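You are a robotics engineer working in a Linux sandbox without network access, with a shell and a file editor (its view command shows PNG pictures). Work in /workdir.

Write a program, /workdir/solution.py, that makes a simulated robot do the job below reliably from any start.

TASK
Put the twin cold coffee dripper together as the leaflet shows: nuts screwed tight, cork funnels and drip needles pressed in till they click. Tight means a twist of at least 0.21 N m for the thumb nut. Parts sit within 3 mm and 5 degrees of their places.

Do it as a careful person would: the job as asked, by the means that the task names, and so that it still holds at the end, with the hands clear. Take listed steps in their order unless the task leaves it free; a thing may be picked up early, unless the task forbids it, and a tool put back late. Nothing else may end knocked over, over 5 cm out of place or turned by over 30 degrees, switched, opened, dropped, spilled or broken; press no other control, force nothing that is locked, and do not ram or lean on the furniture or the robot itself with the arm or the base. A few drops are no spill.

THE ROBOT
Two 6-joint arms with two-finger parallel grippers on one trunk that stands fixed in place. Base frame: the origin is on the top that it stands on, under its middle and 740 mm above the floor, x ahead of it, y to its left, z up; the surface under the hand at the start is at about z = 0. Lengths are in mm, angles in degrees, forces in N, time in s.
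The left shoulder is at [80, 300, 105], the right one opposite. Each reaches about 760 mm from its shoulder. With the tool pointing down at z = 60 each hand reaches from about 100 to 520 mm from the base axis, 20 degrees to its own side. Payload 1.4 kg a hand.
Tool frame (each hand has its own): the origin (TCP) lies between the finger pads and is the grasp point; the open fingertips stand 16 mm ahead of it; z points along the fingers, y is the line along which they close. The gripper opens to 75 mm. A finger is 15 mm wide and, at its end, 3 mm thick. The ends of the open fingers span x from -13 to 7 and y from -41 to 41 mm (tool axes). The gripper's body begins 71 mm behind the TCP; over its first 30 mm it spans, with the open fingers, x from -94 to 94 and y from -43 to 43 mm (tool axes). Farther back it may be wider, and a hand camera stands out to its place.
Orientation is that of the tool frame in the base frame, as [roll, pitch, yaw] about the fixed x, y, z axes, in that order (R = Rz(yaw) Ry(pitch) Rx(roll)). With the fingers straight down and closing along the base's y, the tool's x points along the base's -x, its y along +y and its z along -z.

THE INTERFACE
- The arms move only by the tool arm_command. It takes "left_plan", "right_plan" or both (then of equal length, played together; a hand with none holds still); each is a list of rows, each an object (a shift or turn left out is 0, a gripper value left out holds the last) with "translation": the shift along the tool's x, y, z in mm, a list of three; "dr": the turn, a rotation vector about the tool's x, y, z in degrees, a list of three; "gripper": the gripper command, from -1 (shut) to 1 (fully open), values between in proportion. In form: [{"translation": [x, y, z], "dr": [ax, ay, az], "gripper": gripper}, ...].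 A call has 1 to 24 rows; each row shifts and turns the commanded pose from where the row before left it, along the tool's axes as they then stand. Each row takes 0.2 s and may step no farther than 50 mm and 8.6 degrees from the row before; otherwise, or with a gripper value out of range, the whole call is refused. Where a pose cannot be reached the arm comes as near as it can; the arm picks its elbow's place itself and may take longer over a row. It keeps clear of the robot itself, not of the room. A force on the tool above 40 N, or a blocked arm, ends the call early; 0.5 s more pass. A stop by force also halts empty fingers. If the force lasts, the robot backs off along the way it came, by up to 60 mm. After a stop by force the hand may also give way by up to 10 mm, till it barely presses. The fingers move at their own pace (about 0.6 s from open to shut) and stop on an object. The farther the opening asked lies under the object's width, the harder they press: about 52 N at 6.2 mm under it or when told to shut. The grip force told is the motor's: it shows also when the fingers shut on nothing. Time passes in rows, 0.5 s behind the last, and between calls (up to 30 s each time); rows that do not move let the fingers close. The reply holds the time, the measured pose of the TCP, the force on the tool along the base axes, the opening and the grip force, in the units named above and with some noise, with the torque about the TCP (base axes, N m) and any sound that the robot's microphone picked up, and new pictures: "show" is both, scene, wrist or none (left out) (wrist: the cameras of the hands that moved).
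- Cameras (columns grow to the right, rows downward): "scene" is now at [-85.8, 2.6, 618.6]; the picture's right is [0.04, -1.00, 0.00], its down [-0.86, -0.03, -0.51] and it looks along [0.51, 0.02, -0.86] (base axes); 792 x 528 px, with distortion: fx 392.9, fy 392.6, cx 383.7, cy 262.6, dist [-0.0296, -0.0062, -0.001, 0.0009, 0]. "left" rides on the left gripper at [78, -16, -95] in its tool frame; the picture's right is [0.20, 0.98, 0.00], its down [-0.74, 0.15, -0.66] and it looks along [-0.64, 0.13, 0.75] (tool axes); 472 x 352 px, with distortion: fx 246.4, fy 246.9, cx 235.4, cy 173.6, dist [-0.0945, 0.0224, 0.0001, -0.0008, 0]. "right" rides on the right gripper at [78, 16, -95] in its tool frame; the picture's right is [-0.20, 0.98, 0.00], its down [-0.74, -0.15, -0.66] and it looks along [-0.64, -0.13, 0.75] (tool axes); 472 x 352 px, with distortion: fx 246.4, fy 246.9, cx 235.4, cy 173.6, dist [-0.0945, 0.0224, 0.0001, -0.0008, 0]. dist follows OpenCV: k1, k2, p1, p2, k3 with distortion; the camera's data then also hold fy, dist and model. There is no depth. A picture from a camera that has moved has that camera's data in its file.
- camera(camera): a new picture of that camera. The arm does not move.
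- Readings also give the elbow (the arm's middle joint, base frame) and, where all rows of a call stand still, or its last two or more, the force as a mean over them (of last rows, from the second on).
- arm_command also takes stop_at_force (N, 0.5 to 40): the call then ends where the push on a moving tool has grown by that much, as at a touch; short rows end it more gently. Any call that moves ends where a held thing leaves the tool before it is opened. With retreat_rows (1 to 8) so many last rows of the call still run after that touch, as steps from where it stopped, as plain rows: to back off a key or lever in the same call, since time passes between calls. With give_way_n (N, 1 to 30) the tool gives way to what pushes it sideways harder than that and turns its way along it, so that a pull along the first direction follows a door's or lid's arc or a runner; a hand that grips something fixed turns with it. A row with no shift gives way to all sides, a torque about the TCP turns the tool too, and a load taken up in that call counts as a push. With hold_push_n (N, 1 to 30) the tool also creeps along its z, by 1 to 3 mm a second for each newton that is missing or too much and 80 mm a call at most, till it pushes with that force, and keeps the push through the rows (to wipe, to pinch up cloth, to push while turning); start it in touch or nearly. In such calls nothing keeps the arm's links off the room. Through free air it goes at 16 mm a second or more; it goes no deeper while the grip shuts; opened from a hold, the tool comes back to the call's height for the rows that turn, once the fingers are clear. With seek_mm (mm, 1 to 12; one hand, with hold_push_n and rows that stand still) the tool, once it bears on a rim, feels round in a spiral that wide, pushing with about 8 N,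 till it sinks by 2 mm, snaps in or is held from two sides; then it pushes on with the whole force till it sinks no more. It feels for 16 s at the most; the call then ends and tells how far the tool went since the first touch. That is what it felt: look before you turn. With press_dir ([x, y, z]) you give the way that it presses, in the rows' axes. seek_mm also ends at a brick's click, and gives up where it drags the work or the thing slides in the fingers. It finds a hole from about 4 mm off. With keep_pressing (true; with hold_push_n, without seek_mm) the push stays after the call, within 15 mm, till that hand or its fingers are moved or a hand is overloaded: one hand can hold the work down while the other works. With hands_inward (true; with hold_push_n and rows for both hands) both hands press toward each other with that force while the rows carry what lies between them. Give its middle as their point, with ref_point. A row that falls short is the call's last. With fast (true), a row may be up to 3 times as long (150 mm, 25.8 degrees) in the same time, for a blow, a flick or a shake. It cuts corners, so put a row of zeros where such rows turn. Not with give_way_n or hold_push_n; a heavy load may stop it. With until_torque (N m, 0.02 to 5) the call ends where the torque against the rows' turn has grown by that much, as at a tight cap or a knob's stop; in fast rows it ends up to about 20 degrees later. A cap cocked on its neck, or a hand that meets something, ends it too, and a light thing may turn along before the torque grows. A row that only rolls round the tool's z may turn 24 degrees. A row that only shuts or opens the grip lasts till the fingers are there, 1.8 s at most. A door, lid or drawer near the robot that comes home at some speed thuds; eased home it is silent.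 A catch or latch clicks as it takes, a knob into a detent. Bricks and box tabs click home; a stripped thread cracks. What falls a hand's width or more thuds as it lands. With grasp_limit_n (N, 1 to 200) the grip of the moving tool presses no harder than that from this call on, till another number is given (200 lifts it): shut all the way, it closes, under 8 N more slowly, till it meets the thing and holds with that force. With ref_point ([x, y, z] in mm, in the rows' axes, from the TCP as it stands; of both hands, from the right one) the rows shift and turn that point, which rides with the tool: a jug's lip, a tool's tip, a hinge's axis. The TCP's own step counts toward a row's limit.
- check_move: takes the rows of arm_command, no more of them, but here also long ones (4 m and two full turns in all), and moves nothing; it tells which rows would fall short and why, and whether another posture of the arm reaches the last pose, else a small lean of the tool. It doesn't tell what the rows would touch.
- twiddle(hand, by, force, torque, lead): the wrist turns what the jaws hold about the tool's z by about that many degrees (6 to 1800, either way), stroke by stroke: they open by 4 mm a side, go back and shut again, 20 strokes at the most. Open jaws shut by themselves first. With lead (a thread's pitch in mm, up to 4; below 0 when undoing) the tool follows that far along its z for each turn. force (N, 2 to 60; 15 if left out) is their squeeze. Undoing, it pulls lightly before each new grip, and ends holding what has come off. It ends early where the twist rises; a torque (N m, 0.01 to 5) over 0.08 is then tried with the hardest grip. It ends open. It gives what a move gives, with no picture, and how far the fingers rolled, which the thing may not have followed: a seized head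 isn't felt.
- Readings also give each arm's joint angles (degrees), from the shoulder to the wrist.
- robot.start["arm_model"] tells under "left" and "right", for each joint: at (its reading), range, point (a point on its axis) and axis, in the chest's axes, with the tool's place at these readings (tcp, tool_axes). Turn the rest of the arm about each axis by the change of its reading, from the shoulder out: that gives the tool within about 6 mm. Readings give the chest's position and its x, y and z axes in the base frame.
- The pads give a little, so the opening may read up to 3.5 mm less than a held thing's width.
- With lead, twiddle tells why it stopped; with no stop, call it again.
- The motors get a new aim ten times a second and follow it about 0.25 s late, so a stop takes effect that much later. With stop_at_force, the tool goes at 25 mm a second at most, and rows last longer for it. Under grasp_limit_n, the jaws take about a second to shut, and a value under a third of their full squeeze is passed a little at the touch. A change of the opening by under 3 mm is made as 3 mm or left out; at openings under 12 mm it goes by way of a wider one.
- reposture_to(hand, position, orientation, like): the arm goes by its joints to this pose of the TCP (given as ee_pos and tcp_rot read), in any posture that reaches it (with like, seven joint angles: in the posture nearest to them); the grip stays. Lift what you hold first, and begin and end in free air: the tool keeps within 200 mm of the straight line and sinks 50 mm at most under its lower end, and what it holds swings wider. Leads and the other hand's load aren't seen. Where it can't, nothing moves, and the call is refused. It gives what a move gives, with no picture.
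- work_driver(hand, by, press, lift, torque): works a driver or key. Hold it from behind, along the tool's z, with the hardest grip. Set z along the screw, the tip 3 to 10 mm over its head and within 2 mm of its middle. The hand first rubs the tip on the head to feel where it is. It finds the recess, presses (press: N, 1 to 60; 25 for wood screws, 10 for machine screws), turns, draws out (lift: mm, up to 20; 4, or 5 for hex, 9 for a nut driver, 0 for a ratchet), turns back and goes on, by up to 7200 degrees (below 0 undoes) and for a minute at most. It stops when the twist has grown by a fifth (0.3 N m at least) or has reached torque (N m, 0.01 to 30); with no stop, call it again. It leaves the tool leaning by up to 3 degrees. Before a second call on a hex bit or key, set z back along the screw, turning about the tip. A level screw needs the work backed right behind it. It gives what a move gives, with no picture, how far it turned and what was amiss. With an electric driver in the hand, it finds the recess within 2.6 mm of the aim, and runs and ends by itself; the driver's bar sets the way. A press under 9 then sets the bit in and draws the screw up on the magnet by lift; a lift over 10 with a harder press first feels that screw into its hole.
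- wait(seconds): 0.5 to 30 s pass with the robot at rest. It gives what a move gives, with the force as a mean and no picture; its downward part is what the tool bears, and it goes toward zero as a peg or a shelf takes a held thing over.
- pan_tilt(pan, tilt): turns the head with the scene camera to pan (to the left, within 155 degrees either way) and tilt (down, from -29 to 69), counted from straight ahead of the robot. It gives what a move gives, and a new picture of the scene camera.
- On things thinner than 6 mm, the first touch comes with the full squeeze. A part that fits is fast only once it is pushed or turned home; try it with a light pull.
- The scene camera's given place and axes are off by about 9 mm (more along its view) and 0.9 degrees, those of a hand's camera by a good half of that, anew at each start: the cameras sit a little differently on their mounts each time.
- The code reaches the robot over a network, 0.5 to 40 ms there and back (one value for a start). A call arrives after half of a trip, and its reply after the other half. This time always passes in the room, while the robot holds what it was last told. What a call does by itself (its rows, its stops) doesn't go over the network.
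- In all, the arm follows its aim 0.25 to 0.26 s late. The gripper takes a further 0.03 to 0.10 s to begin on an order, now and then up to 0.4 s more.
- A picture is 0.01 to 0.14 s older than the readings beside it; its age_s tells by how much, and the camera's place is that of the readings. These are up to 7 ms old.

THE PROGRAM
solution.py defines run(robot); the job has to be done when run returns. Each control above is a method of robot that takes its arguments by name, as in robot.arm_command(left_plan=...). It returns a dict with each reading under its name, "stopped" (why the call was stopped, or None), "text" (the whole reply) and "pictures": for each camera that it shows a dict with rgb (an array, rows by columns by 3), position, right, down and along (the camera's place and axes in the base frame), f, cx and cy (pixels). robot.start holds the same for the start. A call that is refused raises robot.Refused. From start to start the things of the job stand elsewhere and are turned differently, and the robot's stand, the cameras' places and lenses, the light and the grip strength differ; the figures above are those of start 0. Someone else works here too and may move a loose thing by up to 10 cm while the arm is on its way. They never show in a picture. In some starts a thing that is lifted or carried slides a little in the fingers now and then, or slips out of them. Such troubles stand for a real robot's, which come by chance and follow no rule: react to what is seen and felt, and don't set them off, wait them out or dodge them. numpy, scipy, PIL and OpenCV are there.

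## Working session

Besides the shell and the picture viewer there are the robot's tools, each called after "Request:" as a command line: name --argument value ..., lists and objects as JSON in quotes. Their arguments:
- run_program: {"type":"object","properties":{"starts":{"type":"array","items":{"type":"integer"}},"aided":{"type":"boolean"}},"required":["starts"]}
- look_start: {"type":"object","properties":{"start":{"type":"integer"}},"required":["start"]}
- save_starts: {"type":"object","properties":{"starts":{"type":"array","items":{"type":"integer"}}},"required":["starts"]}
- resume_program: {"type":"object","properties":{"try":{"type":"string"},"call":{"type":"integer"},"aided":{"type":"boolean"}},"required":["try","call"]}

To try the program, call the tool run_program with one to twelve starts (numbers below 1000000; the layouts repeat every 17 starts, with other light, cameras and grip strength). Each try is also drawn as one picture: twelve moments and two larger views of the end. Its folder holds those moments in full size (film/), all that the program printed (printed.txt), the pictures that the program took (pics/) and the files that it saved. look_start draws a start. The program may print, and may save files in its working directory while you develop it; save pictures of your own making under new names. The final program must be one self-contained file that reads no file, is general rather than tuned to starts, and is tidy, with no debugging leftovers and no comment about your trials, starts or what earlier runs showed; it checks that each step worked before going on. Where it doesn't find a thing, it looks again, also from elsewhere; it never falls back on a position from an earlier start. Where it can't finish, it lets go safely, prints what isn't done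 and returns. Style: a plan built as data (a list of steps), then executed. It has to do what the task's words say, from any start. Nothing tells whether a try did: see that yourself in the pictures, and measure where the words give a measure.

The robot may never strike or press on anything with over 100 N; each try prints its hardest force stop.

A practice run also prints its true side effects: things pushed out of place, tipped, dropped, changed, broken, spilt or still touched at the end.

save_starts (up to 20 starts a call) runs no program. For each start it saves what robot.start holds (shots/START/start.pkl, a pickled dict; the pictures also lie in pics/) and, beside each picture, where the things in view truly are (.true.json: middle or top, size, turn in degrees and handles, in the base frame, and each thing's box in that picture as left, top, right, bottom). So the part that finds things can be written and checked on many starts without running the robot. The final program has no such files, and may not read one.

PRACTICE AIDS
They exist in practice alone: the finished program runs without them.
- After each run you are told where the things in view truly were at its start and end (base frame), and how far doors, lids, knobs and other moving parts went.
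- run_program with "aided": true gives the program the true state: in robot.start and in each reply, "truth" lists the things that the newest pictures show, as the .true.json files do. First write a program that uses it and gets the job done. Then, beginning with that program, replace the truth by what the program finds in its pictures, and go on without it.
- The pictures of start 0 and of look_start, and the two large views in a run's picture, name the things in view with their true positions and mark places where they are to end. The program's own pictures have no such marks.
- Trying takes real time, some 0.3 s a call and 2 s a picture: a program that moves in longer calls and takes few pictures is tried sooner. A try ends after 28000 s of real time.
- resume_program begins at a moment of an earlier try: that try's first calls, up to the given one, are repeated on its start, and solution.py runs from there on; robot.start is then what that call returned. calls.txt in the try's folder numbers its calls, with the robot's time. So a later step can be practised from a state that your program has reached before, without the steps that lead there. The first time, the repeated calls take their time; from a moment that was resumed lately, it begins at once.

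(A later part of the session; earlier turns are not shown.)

View /tmp/a.png

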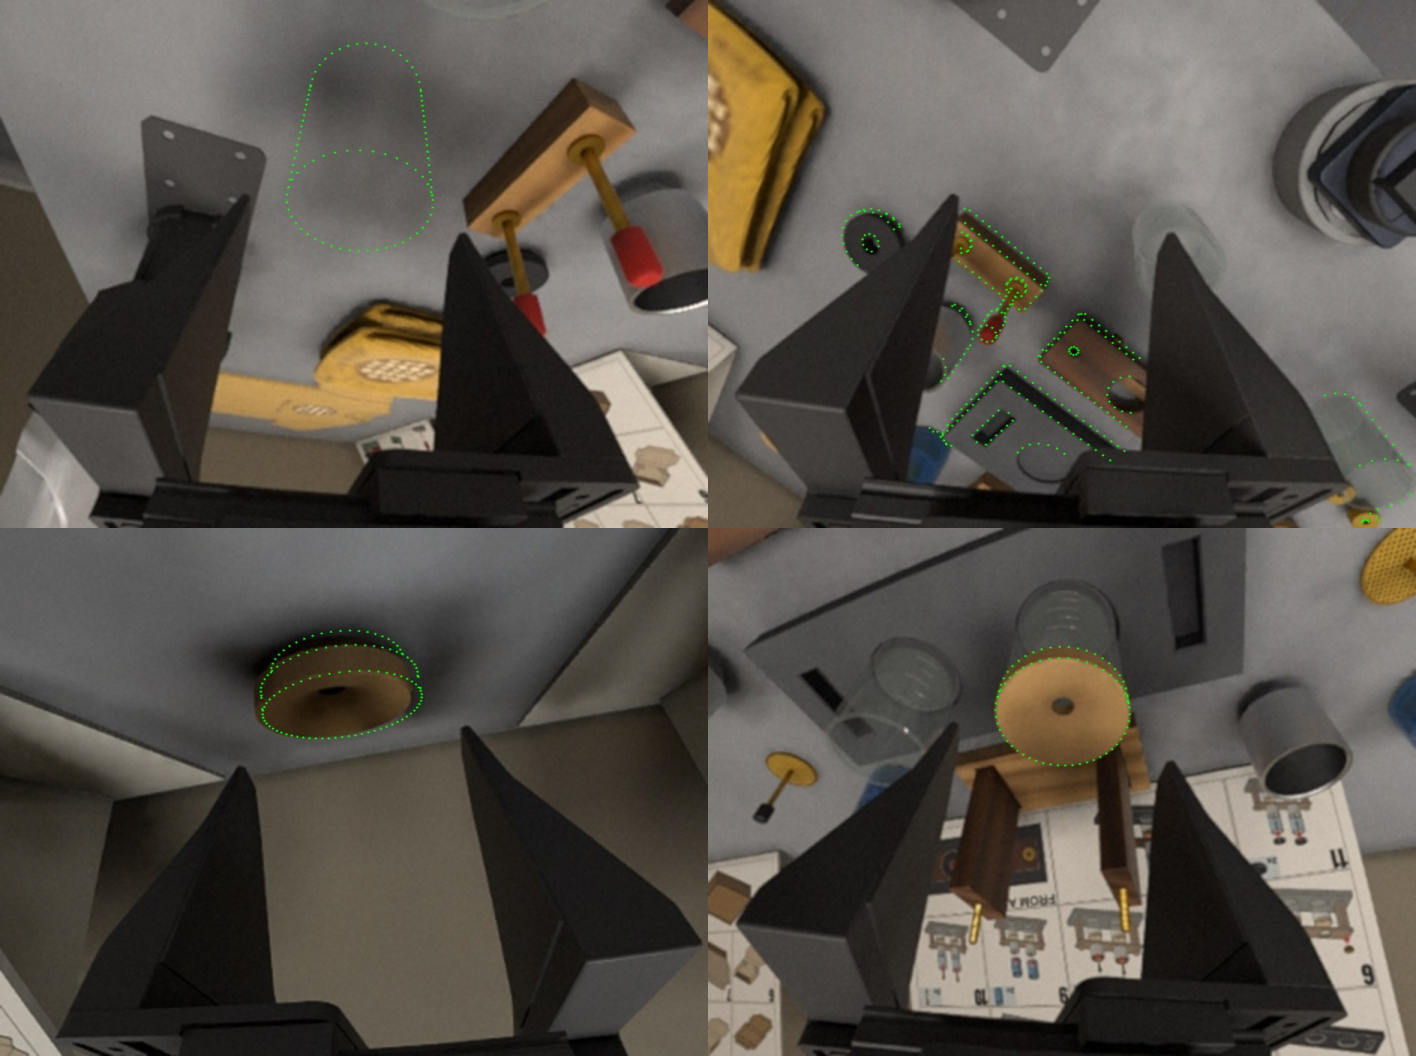

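```bash
cd /workdir; wc -l src/*.py dev/*.py; cat dev/conf.txt
```

```text
   141 src/a_geometry.py
   160 src/b_shapes.py
   243 src/c_vision.py
   373 src/d_arm.py
    96 src/e_finding.py
   231 src/f_survey.py
   129 src/g_grasping.py
    52 src/h_plan.py
   139 src/i_workplace.py
   423 src/j_job.py
    13 src/z_main.py
   113 dev/ba.py
    10 dev/ba1.py
    20 dev/ba2.py
    26 dev/ba3.py
    28 dev/ba4.py
    28 dev/ba5.py
     5 dev/build.py
    29 dev/data.py
    23 dev/e1.py
    14 dev/e2.py
    22 dev/e3.py
    21 dev/e4.py
    17 dev/e5.py
    20 dev/e6.py
     8 dev/e7.py
    35 dev/e8.py
   154 dev/exp_lib.py
    60 dev/fing.py
    66 dev/harness.py
    23 dev/ik.py
    28 dev/kin.py
    18 dev/lib.py
    12 dev/mont.py
    12 dev/plot.py
    23 dev/probe_base.py
    73 dev/probe_lib.py
    30 dev/t1.py
    40 dev/t2.py
    27 dev/t3.py
    36 dev/t4.py
    36 dev/t5.py
    25 dev/t6.py
    40 dev/vis.py
    20 dev/x1.py
  3142 total
{'resume':'036_start1/state_161.pkl','exp':'x1.py'}
```

```bash
cd /workdir; cat src/a_geometry.py src/b_shapes.py src/c_vision.py
```

```text
from copy import copy
from dataclasses import dataclass, replace

import cv2
import numpy as np
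from scipy import ndimage
from scipy.optimize import least_squares
from scipy.spatial.transform import Rotation

# ---------------------------------------------------------------------------
# Poses: 4 x 4 matrices, lengths in mm, angles in degrees
# ---------------------------------------------------------------------------
X, Y, Z = 0, 1, 2
UP = np.array([0.0, 0.0, 1.0])
norm = np.linalg.norm
inv = np.linalg.inv


def turn(axis, angle):
    """Rotation about a coordinate axis; an array of angles gives a stack of poses."""
    angle = np.radians(angle)
    pose = np.zeros(np.shape(angle) + (4, 4))
    i, j = (axis + 1) % 3, (axis + 2) % 3
    pose[..., axis, axis] = pose[..., 3, 3] = 1
    pose[..., i, i] = pose[..., j, j] = np.cos(angle)
    pose[..., j, i] = np.sin(angle)
    pose[..., i, j] = -np.sin(angle)
    return pose


def shift(x=0.0, y=0.0, z=0.0):
    pose = np.eye(4)
    pose[:3, 3] = x, y, z
    return pose


def nudge(step, about=(0.0, 0.0, 0.0)):
    """Motion made of a shift (step[:3]) and a rotation vector (step[3:]) about a point."""
    pose = np.eye(4)
    pose[:3, :3] = cv2.Rodrigues(np.radians(np.asarray(step[3:], float)))[0]
    pose[:3, 3] = step[:3] + (about - pose[:3, :3] @ about)
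    return pose


def rotation_vector(pose):
    return Rotation.from_matrix(pose[..., :3, :3]).as_rotvec(degrees=True)


def difference(goal, pose, about):
    """The step for nudge() that takes pose to goal."""
    motion = goal @ inv(pose)
    return np.r_[apply(motion, about) - about, rotation_vector(motion)]


def apply(pose, points):
    return np.asarray(points, float) @ pose[:3, :3].T + pose[:3, 3]


def blend(start, end, share):
    return nudge(share * difference(end, start, start[:3, 3]), start[:3, 3]) @ start


def standing(x, y, z=0.0, yaw=0.0):
    return shift(x, y, z) @ turn(Z, yaw)


def yaw_of(pose):
    return float(np.degrees(np.arctan2(pose[1, 0], pose[0, 0])))


def heading_of(tool):
    return float(np.degrees(np.arctan2(-tool[0, 1], tool[1, 1])))


def tilt_of(pose):
    return float(np.degrees(np.arccos(np.clip(pose[2, 2], -1, 1))))


def wrap(angle, period=360.0):
    return (angle + period / 2) % period - period / 2


def tool_pose(point, heading, lean):
    """Fingers pointing down, leaning towards the heading, and closing level across it."""
    return shift(*point) @ turn(Z, heading) @ turn(Y, 180.0 - lean)


# ---------------------------------------------------------------------------
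# Arm kinematics, in terms of what the motors read
# ---------------------------------------------------------------------------
SIDES = {"left": 1, "right": -1}
JOINT_RANGE = np.array([[-148, 148], [-88, 118], [2, 175], [-88, 88], [-88, 88], [-118, 118]], float)
JOINT_STIFFNESS = np.radians([80e3, 80e3, 80e3, 10e3, 10e3, 10e3])  # N mm per degree
JOINT_AXES = (Z, Y, Y, Y, X, Z)
LINKS = [shift(60, 0, 0), shift(20, 0, 105.1), shift(0, 0, 264), shift(-60, 0, 245), shift(0, 0, 74), shift()]
WRIST_TO_TCP = shift(44, 0, 166.3)
ARM_SPACING = 300.0


def link_poses(joints, side):
    """Poses of the six links and of the tool; joints may be a stack."""
    pose, poses = shift(y=side * ARM_SPACING), []
    for k, (link, axis) in enumerate(zip(LINKS, JOINT_AXES)):
        pose = pose @ link @ turn(axis, joints[..., k])
        poses.append(pose)
    return poses + [pose @ WRIST_TO_TCP]


def inverse_kinematics(tool, side):
    """Joint angles for a tool pose or a stack of them; NaN where the arm is too short."""
    wrist = (tool @ inv(WRIST_TO_TCP))[..., :3, 3] - [LINKS[0][0, 3], side * ARM_SPACING, 0]
    waist = np.degrees(np.arctan2(wrist[..., 1], wrist[..., 0]))
    rest = turn(Z, -waist) @ tool
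    pitch = np.arctan2(rest[..., 0, 2], rest[..., 2, 2]) % (2 * np.pi)
    out = np.hypot(wrist[..., 0], wrist[..., 1]) - LINKS[1][0, 3] - LINKS[4][2, 3] * np.sin(pitch)
    high = wrist[..., 2] - LINKS[1][2, 3] - LINKS[4][2, 3] * np.cos(pitch)
    upper, fore = LINKS[2][2, 3], norm(LINKS[3][:3, 3])
    cosine = (out ** 2 + high ** 2 - upper ** 2 - fore ** 2) / (2 * upper * fore)
    bend = np.arccos(np.where(np.abs(cosine) <= 1, cosine, np.nan))
    shoulder = np.arctan2(out, high) - np.arctan2(fore * np.sin(bend), upper + fore * np.cos(bend))
    elbow = bend - np.arctan2(LINKS[3][0, 3], LINKS[3][2, 3])
    swing = -np.arcsin(np.clip(rest[..., 1, 2], -1, 1))
    roll = np.arctan2(rest[..., 1, 0], rest[..., 1, 1])
    return np.degrees(np.stack([np.radians(waist), shoulder, elbow, pitch - shoulder - elbow, swing, roll], -1))


def joint_margin(joints):
    """Degrees left to the nearest joint limit; below zero where there is no solution or the wrist is over the arm's foot."""
    margin = np.minimum(joints - JOINT_RANGE[:, 0], JOINT_RANGE[:, 1] - joints).min(-1)
    upper, fore, hand = np.moveaxis(np.radians(np.cumsum(joints[..., 1:4], -1)), -1, 0)
    wrist_out = 20 + 264 * np.sin(upper) + 245 * np.sin(fore) - 60 * np.cos(fore) + 74 * np.sin(hand)
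    return np.nan_to_num(np.minimum(margin, (wrist_out - 45) / 3), nan=-99.0)


def weight_torques(joints):
    """Rough torques (N m) that the arm's own weight puts on its joints."""
    upper, fore, hand = np.moveaxis(np.radians(np.cumsum(joints[..., 1:4], -1)), -1, 0)
    swing = np.radians(joints[..., 4])
    wrist = (0.95 + 0.49 * np.cos(swing)) * np.sin(hand)
    elbow = wrist + 4.66 * np.sin(fore) - 1.39 * np.cos(fore)
    return np.stack([0 * wrist, elbow + 8.16 * np.sin(upper), elbow, wrist, 0.49 * np.sin(swing) * np.cos(hand), 0 * wrist], -1)


# ---------------------------------------------------------------------------
# The shapes of the kit, each in its own frame with z = 0 at its foot
# ---------------------------------------------------------------------------
@dataclass(frozen=True)
class Round:
    """An upright cylinder or tube; a ring where bottom and top are equal."""
    radius: float
    bottom: float
    top: float
    bore: float = 0.0
    y: float = 0.0

    def lines(self, eye, spacing):
        thin = self.bore and self.radius - self.bore < spacing  # the rim shows as one edge
        lines = []
        for radius, z in {(self.radius, self.bottom), (0 if thin else self.radius, self.top), (self.bore, self.top)}:
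            if radius:
                a = np.linspace(0, 2 * np.pi, max(10, int(2 * np.pi * radius / spacing)), endpoint=False)
                lines.append(np.c_[radius * np.cos(a), self.y + radius * np.sin(a), 0 * a + z, -np.sin(a), np.cos(a), 0 * a])
        towards = np.arctan2(eye[1] - self.y, eye[0])
        half = np.arccos(min(1.0, self.radius / max(1e-6, np.hypot(eye[0], eye[1] - self.y))))
        for a in (towards - half, towards + half):
            x, y = self.radius * np.cos(a), self.y + self.radius * np.sin(a)
            lines.append(segment((x, y, self.bottom), (x, y, self.top), spacing))
        return lines

    def crossing(self, start, way, inset):
        """Where along start + t * way a ray is within the outline seen from above."""
        flat = start[:, :2] - [0, self.y]
        a, b = (way[:, :2] ** 2).sum(1), (flat * way[:, :2]).sum(1)
        root = np.sqrt(np.maximum(b * b - a * ((flat ** 2).sum(1) - (self.radius - inset) ** 2), 0))
        return (-b - root) / a, (-b + root) / a

    def side_distance(self, points):
        radial = np.hypot(points[..., 0], points[..., 1] - self.y)
        return np.maximum(radial - self.radius, self.bore - radial) if self.bore else radial - self.radius


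@dataclass(frozen=True)
class Block:
    """A box given by its half lengths; a rectangle where bottom and top are equal."""
    half_x: float
    half_y: float
    bottom: float
    top: float
    y: float = 0.0

    def lines(self, eye, spacing):
        corners = [(i * self.half_x, self.y + j * self.half_y) for i, j in ((1, 1), (-1, 1), (-1, -1), (1, -1))]
        lines = []
        for a, b in zip(corners, corners[1:] + corners[:1]):
            lines += [segment((*a, z), (*b, z), spacing) for z in {self.bottom, self.top}]
            lines.append(segment((*a, self.bottom), (*a, self.top), spacing))
        return lines

    def crossing(self, start, way, inset):
        flat, half = start[:, :2] - [0, self.y], np.array([self.half_x, self.half_y]) - inset
        a, b = (-half - flat) / way[:, :2], (half - flat) / way[:, :2]
        return np.minimum(a, b).max(1), np.maximum(a, b).min(1)

    def side_distance(self, points):
        return corner_distance(np.abs(points[..., 0]) - self.half_x, np.abs(points[..., 1] - self.y) - self.half_y)


def segment(start, end, spacing):
    """Points along a straight edge, each followed by the edge's direction."""
    start, way = np.asarray(start, float), np.subtract(end, start)
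    count = int(norm(way) / spacing)
    points = start + way * ((np.arange(count) + 0.5) / max(count, 1))[:, None]
    return np.c_[points, np.tile(way / max(norm(way), 1e-9), (count, 1))]


def corner_distance(a, b):
    return np.hypot(np.maximum(a, 0), np.maximum(b, 0)) + np.minimum(np.maximum(a, b), 0)


def both(shape):
    return [shape, replace(shape, y=-shape.y)]


class Shape:
    """Solids, and marks that only show as edges; surface points outline it for keeping clear."""

    def __init__(self, solids, marks=(), clear=False):
        self.solids, self.marks, self.clear = solids, marks, clear
        self.height = max(solid.top for solid in solids)
        eyes = [np.array([x, y, 0.0]) for x, y in ((1e4, 0), (0, 1e4))]
        points = np.vstack([line[:, :3] for solid in solids for eye in eyes for line in solid.lines(eye, 12)])
        self.surface = points[np.unique(np.round(points / 8), axis=0, return_index=True)[1]]
        self.round = all(isinstance(solid, Round) for solid in solids)
        self.extent = norm(points, axis=1).max() + 12


STATION, POST = 50.0, 115.0  # distances of a flask and of a leg from the middle of the base
SHAPES = {
    "base": Shape([Block(55, 145, 0, 24)], both(Round(28.5, 24, 24, y=STATION)) + both(Block(28.5, 8.5, 24, 24, y=POST))),
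    "leg rack": Shape([Block(37, 75, 0, 18)]),
    "needle rack": Shape([Block(15, 45, 0, 24)]),
    "shelf rest": Shape([Block(34, 112, 0, 12)]),
    "flask": Shape([Round(27, 0, 72)], clear=True),
    "cork": Shape([Round(28, 7.6, 16), Round(24, 0, 7.6)]),
    "leg": Shape([Block(28, 8, 0, 118), Round(3, 118, 144)]),
    "shelf": Shape([Block(29, 132, 0, 10)], both(Round(20, 10, 10, y=STATION)) + both(Round(4, 10, 10, y=POST))),
    "nut": Shape([Round(13, 0, 16)], [Round(3.1, 16, 16)]),
    "cup": Shape([Round(27, 18, 68, 24), Round(17, 0, 18)]),
    "filter": Shape([Round(23, 0, 3), Round(2, 3, 46), Round(6, 46, 60)]),
    "tank": Shape([Round(28, 7, 95), Round(22.5, 0, 7)], clear=True),
    "needle": Shape([Round(6, 68, 88), Round(3, 0, 68), Round(8, 16, 19)]),
    "lid": Shape([Round(28, 7.5, 16, 8), Round(24, 0, 7.5, 8)]),
}


@dataclass(eq=False)
class Thing:
    kind: str
    pose: np.ndarray
    shape: Shape = None
    loose: bool = True

    def __post_init__(self):
        self.shape = self.shape or SHAPES[self.kind]

    @property
    def foot(self):
        return self.pose[:3, 3]

    def edges(self, eye, spacing):
        """Points on the edges that show from the eye, and the directions of the edges there."""
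        local_eye = apply(inv(self.pose), eye)
        lines = np.vstack([line for piece in [*self.shape.solids, *self.shape.marks] for line in piece.lines(local_eye, spacing)])
        points, directions = apply(self.pose, lines[:, :3]), lines[:, 3:] @ self.pose[:3, :3].T
        shown = ~self.hides(points, eye)
        return points[shown], directions[shown]

    def near_sight(self, points, eye):
        """A quick test of whether the thing could stand between the eye and any of the points."""
        way = points - eye
        share = np.clip(way @ (self.foot - eye) / (way * way).sum(1), 0, 1)
        return norm(eye + way * share[:, None] - self.foot, axis=1).min() < self.shape.extent

    def hides(self, points, eye, inset=0.3):
        start = apply(inv(self.pose), points)
        way = apply(inv(self.pose), eye) - start
        way[np.abs(way) < 1e-9] = 1e-9
        hidden = np.zeros(len(points), bool)
        for solid in self.shape.solids:
            a, b = (solid.bottom + inset - start[:, 2]) / way[:, 2], (solid.top - inset - start[:, 2]) / way[:, 2]
            enter, leave = solid.crossing(start, way, inset)
            hidden |= np.maximum(np.maximum(np.minimum(a, b), enter), 0) < np.minimum(np.minimum(np.maximum(a, b), leave), 1)
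        return hidden

    def near(self, points, reach):
        return np.abs(points - self.foot).max(-1) < self.shape.extent + reach

    def distance(self, points):
        local = apply(inv(self.pose), points)
        height = local[..., 2]
        return np.min([corner_distance(s.side_distance(local), np.maximum(s.bottom - height, height - s.top)) for s in self.shape.solids], 0)


# ---------------------------------------------------------------------------
# Pictures, and fitting the edges of known shapes to them
# ---------------------------------------------------------------------------
class View:
    """One picture with the pose of the camera that took it, and what carried that camera."""

    def __init__(self, picture, carrier=None):
        self.rgb, self.carrier = picture["rgb"], carrier
        self.pose = shift(*picture["position"])
        self.pose[:3, :3] = Rotation.from_matrix(np.c_[picture["right"], picture["down"], picture["along"]]).as_matrix()
        self.reading = self.pose  # what the carrier needs to tell where its camera was
        self.focal = np.array([picture["f"], picture.get("fy", picture["f"])])
        self.centre = np.array([picture["cx"], picture["cy"]])
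        self.distortion = np.asarray(picture.get("dist", np.zeros(5)), float)
        self.masked = np.zeros(self.rgb.shape[:2], np.uint8)
        self.take_edges(cv2.GaussianBlur(self.levels(), (0, 0), 0.6))

    def levels(self):
        """The picture on a scale where the grain is about the same in light and shade."""
        return 20 * np.sqrt(self.rgb.astype(np.float32) + 8)

    def take_edges(self, image):
        self.gradient = gx, gy = [cv2.Sobel(image, -1, dx, 1 - dx) / 8 for dx in (1, 0)]
        doubled = np.dstack([(gx * gx - gy * gy).mean(2), (2 * gx * gy).mean(2)])
        self.grain = doubled / (norm(doubled, axis=2, keepdims=True) + 4)  # edge directions, by twice their angle

    def suited_to(self, kind):
        """This view, or for the glass flask one whose edges are mostly those of its green tint."""
        if kind != "flask":
            return self
        levels, view = self.levels(), copy(self)
        green = cv2.GaussianBlur(levels @ np.float32([-0.5, 1, -0.5]), (0, 0), 1.0)
        green = cv2.GaussianBlur(np.clip(green - np.median(green), -4, 7), (0, 0), 1.2)
        view.take_edges(np.dstack([8 * green, cv2.GaussianBlur(levels.mean(2), (0, 0), 0.6) / 2]))
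        return view

    @property
    def eye(self):
        return self.pose[:3, 3]

    def to_pixels(self, local):
        flat = local[..., :2] / np.maximum(local[..., 2:], 1e-3)
        x, y = flat[..., 0], flat[..., 1]
        r2 = np.minimum(x * x + y * y, 3)
        k1, k2, p1, p2 = self.distortion[:4]
        gain = 1 + r2 * (k1 + r2 * k2)
        bent = [x * gain + 2 * p1 * x * y + p2 * (r2 + 2 * x * x), y * gain + p1 * (r2 + 2 * y * y) + 2 * p2 * x * y]
        return np.stack(bent, -1) * self.focal + self.centre

    def project(self, points):
        return self.to_pixels(apply(inv(self.pose), points))

    def on_level(self, pixels, z):
        """Where the rays through the pixels meet a level plane; NaN where they do not."""
        matrix = np.array([[self.focal[0], 0, self.centre[0]], [0, self.focal[1], self.centre[1]], [0, 0, 1]])
        flat = cv2.undistortPoints(np.asarray(pixels, float).reshape(-1, 1, 2), matrix, self.distortion)[:, 0]
        rays = np.c_[flat, np.ones(len(flat))] @ self.pose[:3, :3].T
        return self.eye + rays * ((z - self.eye[2]) / np.where(rays[:, 2] < -0.1, rays[:, 2], np.nan))[:, None]

    def pixel_grid(self, step):
        rows, columns = self.masked.shape
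        return np.stack(np.meshgrid(np.arange(4, columns - 4, step), np.arange(4, rows - 4, step)), -1).reshape(-1, 2)

    def colours(self, things):
        """Lightness, red over green and green over blue as logarithms, counted from the table's own colour."""
        red, green, blue = cv2.split(np.log(cv2.GaussianBlur(self.rgb.astype(np.float32), (0, 0), 0.8) + 6))
        colours = np.dstack([(red + green + blue) / 3, red - green, green - blue])
        spots = self.on_level(self.pixel_grid(12), 0)
        spots = spots[on_table(spots)]
        spots = spots[self.unhidden(spots, things)]
        seen = sample(colours, self.project(spots)) if len(spots) > 20 else colours[::12, ::12].reshape(-1, 3)
        greyest = seen[np.argsort(norm(seen[:, 1:], axis=1))[:int(0.7 * len(seen))]]
        return colours - np.median(seen[norm(seen[:, 1:] - np.median(greyest[:, 1:], 0), axis=1) < 0.08], 0)

    def shows(self, points):
        """Which points fall within the picture and not on a masked part of it."""
        local = apply(inv(self.pose), points)
        pixels = self.to_pixels(local)
        size = np.array(self.rgb.shape[1::-1])
        inside = (local[..., 2] > 20) & ((pixels > 3) & (pixels < size - 4)).all(-1)
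        index = np.clip(np.round(pixels), 0, size - 1).astype(int)
        return inside & (self.masked[index[..., 1], index[..., 0]] == 0)

    def unhidden(self, points, things):
        keep = self.shows(points)
        for thing in things:
            if keep.any() and thing.near_sight(points[keep], self.eye):
                keep[keep] = ~thing.hides(points[keep], self.eye)
        return keep

    def mask_balls(self, balls):
        local = apply(inv(self.pose), balls[:, :3])
        around = np.array([[np.cos(a), np.sin(a), 0] for a in np.arange(0, 2 * np.pi, 0.5)])
        for centre, radius in zip(local, balls[:, 3]):
            if centre[2] > radius + 20:
                facing = Rotation.align_vectors(centre[None], UP[None])[0].apply(around)
                self.mask_hull(apply(self.pose, centre + radius * facing), 1)

    def mask_hull(self, points, margin):
        hull = cv2.convexHull(np.clip(self.project(points), -2e4, 2e4).round().astype(np.int32))
        cv2.fillConvexPoly(self.masked, hull, 1)
        cv2.polylines(self.masked, [hull], True, 1, 2 * margin + 1)

    def normals(self, points, directions):
        along = self.project(points + 0.2 * directions) - self.project(points)
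        return along[..., ::-1] * [1, -1] / np.maximum(norm(along, axis=-1, keepdims=True), 1e-9)

    def contrast(self, pixels, normals):
        """Strength of the edge across the normals, less what runs the other way."""
        gx, gy = (sample(image, pixels) for image in self.gradient)
        nx, ny = normals[..., :1], normals[..., 1:]
        across, along = (np.sqrt((g * g).mean(-1)) for g in (gx * nx + gy * ny, gx * ny - gy * nx))
        return across - 0.5 * along

    def visible_edges(self, thing, others, pixel_spacing=3.0):
        spacing = np.clip(pixel_spacing * norm(thing.foot - self.eye) / self.focal[0], 1.0, 12.0)
        points, directions = thing.edges(self.eye, spacing)
        keep = self.unhidden(points, [other for other in others if other is not thing])
        return points[keep], directions[keep]

    def nearest_edges(self, points, normals, reach):
        """Offsets in pixels from the points to the nearest strong edges, and their strengths."""
        steps = np.arange(-reach - 0.5, reach + 0.6, 0.5)
        profile = self.contrast(self.project(points)[:, None] + normals[:, None] * steps[:, None], normals[:, None])
        peaks = (profile[:, 1:-1] >= profile[:, :-2]) & (profile[:, 1:-1] > profile[:, 2:])
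        merit = peaks * np.minimum(profile[:, 1:-1], 12) * np.exp(-((steps[1:-1] / reach) ** 2))
        best, rows = merit.argmax(1) + 1, np.arange(len(points))
        before, top, after = (profile[rows, best + k] for k in (-1, 0, 1))
        offsets = steps[best] + 0.25 * (before - after) / np.minimum(before - 2 * top + after, -1e-6)
        return np.clip(offsets, -reach, reach), np.where(merit.max(1) > 0, top, 0)

    def evidence(self, points, directions, reach):
        """Normal equations for a small motion of the points in the camera's frame."""
        if not len(points):
            return np.zeros((6, 6)), np.zeros(6)
        normals = self.normals(points, directions)
        offsets, strengths = self.nearest_edges(points, normals, reach)
        local = apply(inv(self.pose), points)
        pixels = self.to_pixels(local)
        slope = np.stack([((self.to_pixels(local + 0.01 * axis) - pixels) * normals).sum(1) / 0.01 for axis in np.eye(3)], 1)
        jacobian = np.c_[slope, np.radians(np.cross(local, slope))]
        weights = np.clip(strengths - FAINT_EDGE, 0, 3) / 3 / (1 + (offsets / max(0.4, reach / 3)) ** 2)
        return jacobian.T @ (jacobian * weights[:, None]), jacobian.T @ (weights * offsets)

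    def agreement(self, thing, others, reach=1.0):
        """Share of the thing's visible edges that the picture bears out, and how many there are."""
        points, directions = self.visible_edges(thing, others)
        if not len(points):
            return 0.0, 0
        offsets, strengths = self.nearest_edges(points, self.normals(points, directions), reach + 1)
        return float(np.mean((np.abs(offsets) < reach) & (strengths > 2 * FAINT_EDGE))), len(points)

    def fit_of(self, points, normals, blur=0):
        """How well each of a stack of point sets lies along the picture's edges."""
        grain = cv2.GaussianBlur(self.grain * (self.masked == 0)[..., None], (0, 0), blur) if blur else self.grain
        doubled = np.c_[normals[:, 0] ** 2 - normals[:, 1] ** 2, 2 * normals[:, 0] * normals[:, 1]]
        return (sample(grain, self.project(points)) * doubled).sum(-1).mean(-1)

    def bears_out(self, thing, others):
        """From 0 to 1, how well a thing's edges match those of the picture in place and direction."""
        points, directions = self.visible_edges(thing, others)
        if not len(points):
            return 0.0
        return max(0.0, self.fit_of(points, self.normals(points, directions))) * np.sqrt(self.agreement(thing, others)[0])

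    def best_step(self, points, directions, frame, spread):
        """Search, from blurred to sharp, for the nudge() in a frame that puts edge points on edges."""
        random = np.random.default_rng(0)
        normals, local = self.normals(points, directions), apply(inv(frame), points)
        count = min(2500, 12 ** np.count_nonzero(spread))
        steps = random.normal(size=(count, 6)) * spread
        for blur in (5, 4, 3, 2, 1.5, 1):
            turns = frame[:3, :3] @ Rotation.from_rotvec(steps[:, 3:], degrees=True).as_matrix()
            moved = local @ turns.transpose(0, 2, 1) + apply(frame, steps[:, :3])[:, None]
            best = steps[np.argsort(-self.fit_of(moved, normals, blur))[:10 + count // 100]]
            scatter = random.normal(size=(count // 4 + 30, len(best))) @ (best - best.mean(0)) * 0.6 / np.sqrt(len(best))
            jitter = random.normal(size=scatter.shape) * spread * 0.02 * blur
            steps = np.vstack([best, best[random.integers(len(best), size=len(scatter))] + scatter + jitter])
        return best[0]


FAINT_EDGE = 0.7


def on_table(points):
    """Which points are over the part of the table that the arms can reach."""
    with np.errstate(invalid="ignore"):
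        return (points[..., 0] > 0) & (points[..., 0] < 740) & (np.abs(points[..., 1]) < 820)


def sample(image, pixels):
    flat = np.ascontiguousarray(pixels, np.float32).reshape(-1, 2)
    padded = np.resize(flat, (len(flat) // 1024 + 1, 1024, 2))
    values = cv2.remap(image, padded, None, cv2.INTER_LINEAR, borderMode=cv2.BORDER_REPLICATE)
    return values.reshape(padded.shape[0] * 1024, -1)[:len(flat)].reshape(pixels.shape[:-1] + image.shape[2:])


def adjust(pairs, others, assign, spread, reaches, start=None):
    """Fit parameters so that things lie on their edges in the pictures.

    pairs lists (view, thing); assign(values) sets the poses of both from the parameters,
    whose prior is zero with the given spread. Returns the values and their uncertainty.
    """
    spread = np.asarray(spread, float)
    values = np.zeros(len(spread)) if start is None else np.array(start, float)

    def relative(trial):
        assign(trial)
        return inv([view.pose for view, thing in pairs]) @ [thing.pose for view, thing in pairs]

    for reach in reaches:
        back = inv(relative(values))
        motions = np.array([relative(values + 1e-3 * unit) @ back for unit in np.eye(len(values))])
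        spin = np.degrees(motions[..., [2, 0, 1], [1, 2, 0]] - motions[..., [1, 2, 0], [2, 0, 1]]) / 2
        slopes = np.concatenate([motions[..., :3, 3], spin], -1) / 1e-3
        assign(values)
        matrix, vector = np.diag(spread ** -2), -values * spread ** -2
        for k, (view, thing) in enumerate(pairs):
            information, pull = view.evidence(*view.visible_edges(thing, others), reach)
            matrix += slopes[:, k] @ information @ slopes[:, k].T
            vector += slopes[:, k] @ pull
        values = values + np.linalg.solve(matrix, vector)
    assign(values)
    return values, np.sqrt(np.diag(inv(matrix)))


def align(view, things, others, frame, spread, reaches=(3, 2, 1.5, 1.5), search=False):
    """Move things together onto their edges; the spread is that of shifts and turns in a frame."""
    poses, spread = [thing.pose for thing in things], np.asarray(spread, float)

    def assign(step):
        for thing, pose in zip(things, poses):
            thing.pose = frame @ nudge(step) @ inv(frame) @ pose

    start = None
    if search:
        points, directions = (np.vstack(part) for part in zip(*[view.visible_edges(thing, others, 5) for thing in things]))
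        if len(points):
            stride = len(points) // 350 + 1
            start = view.best_step(points[::stride], directions[::stride], frame, spread)
    return adjust([(view, thing) for thing in things], others, assign, np.maximum(spread, 1e-3), reaches, start)
```

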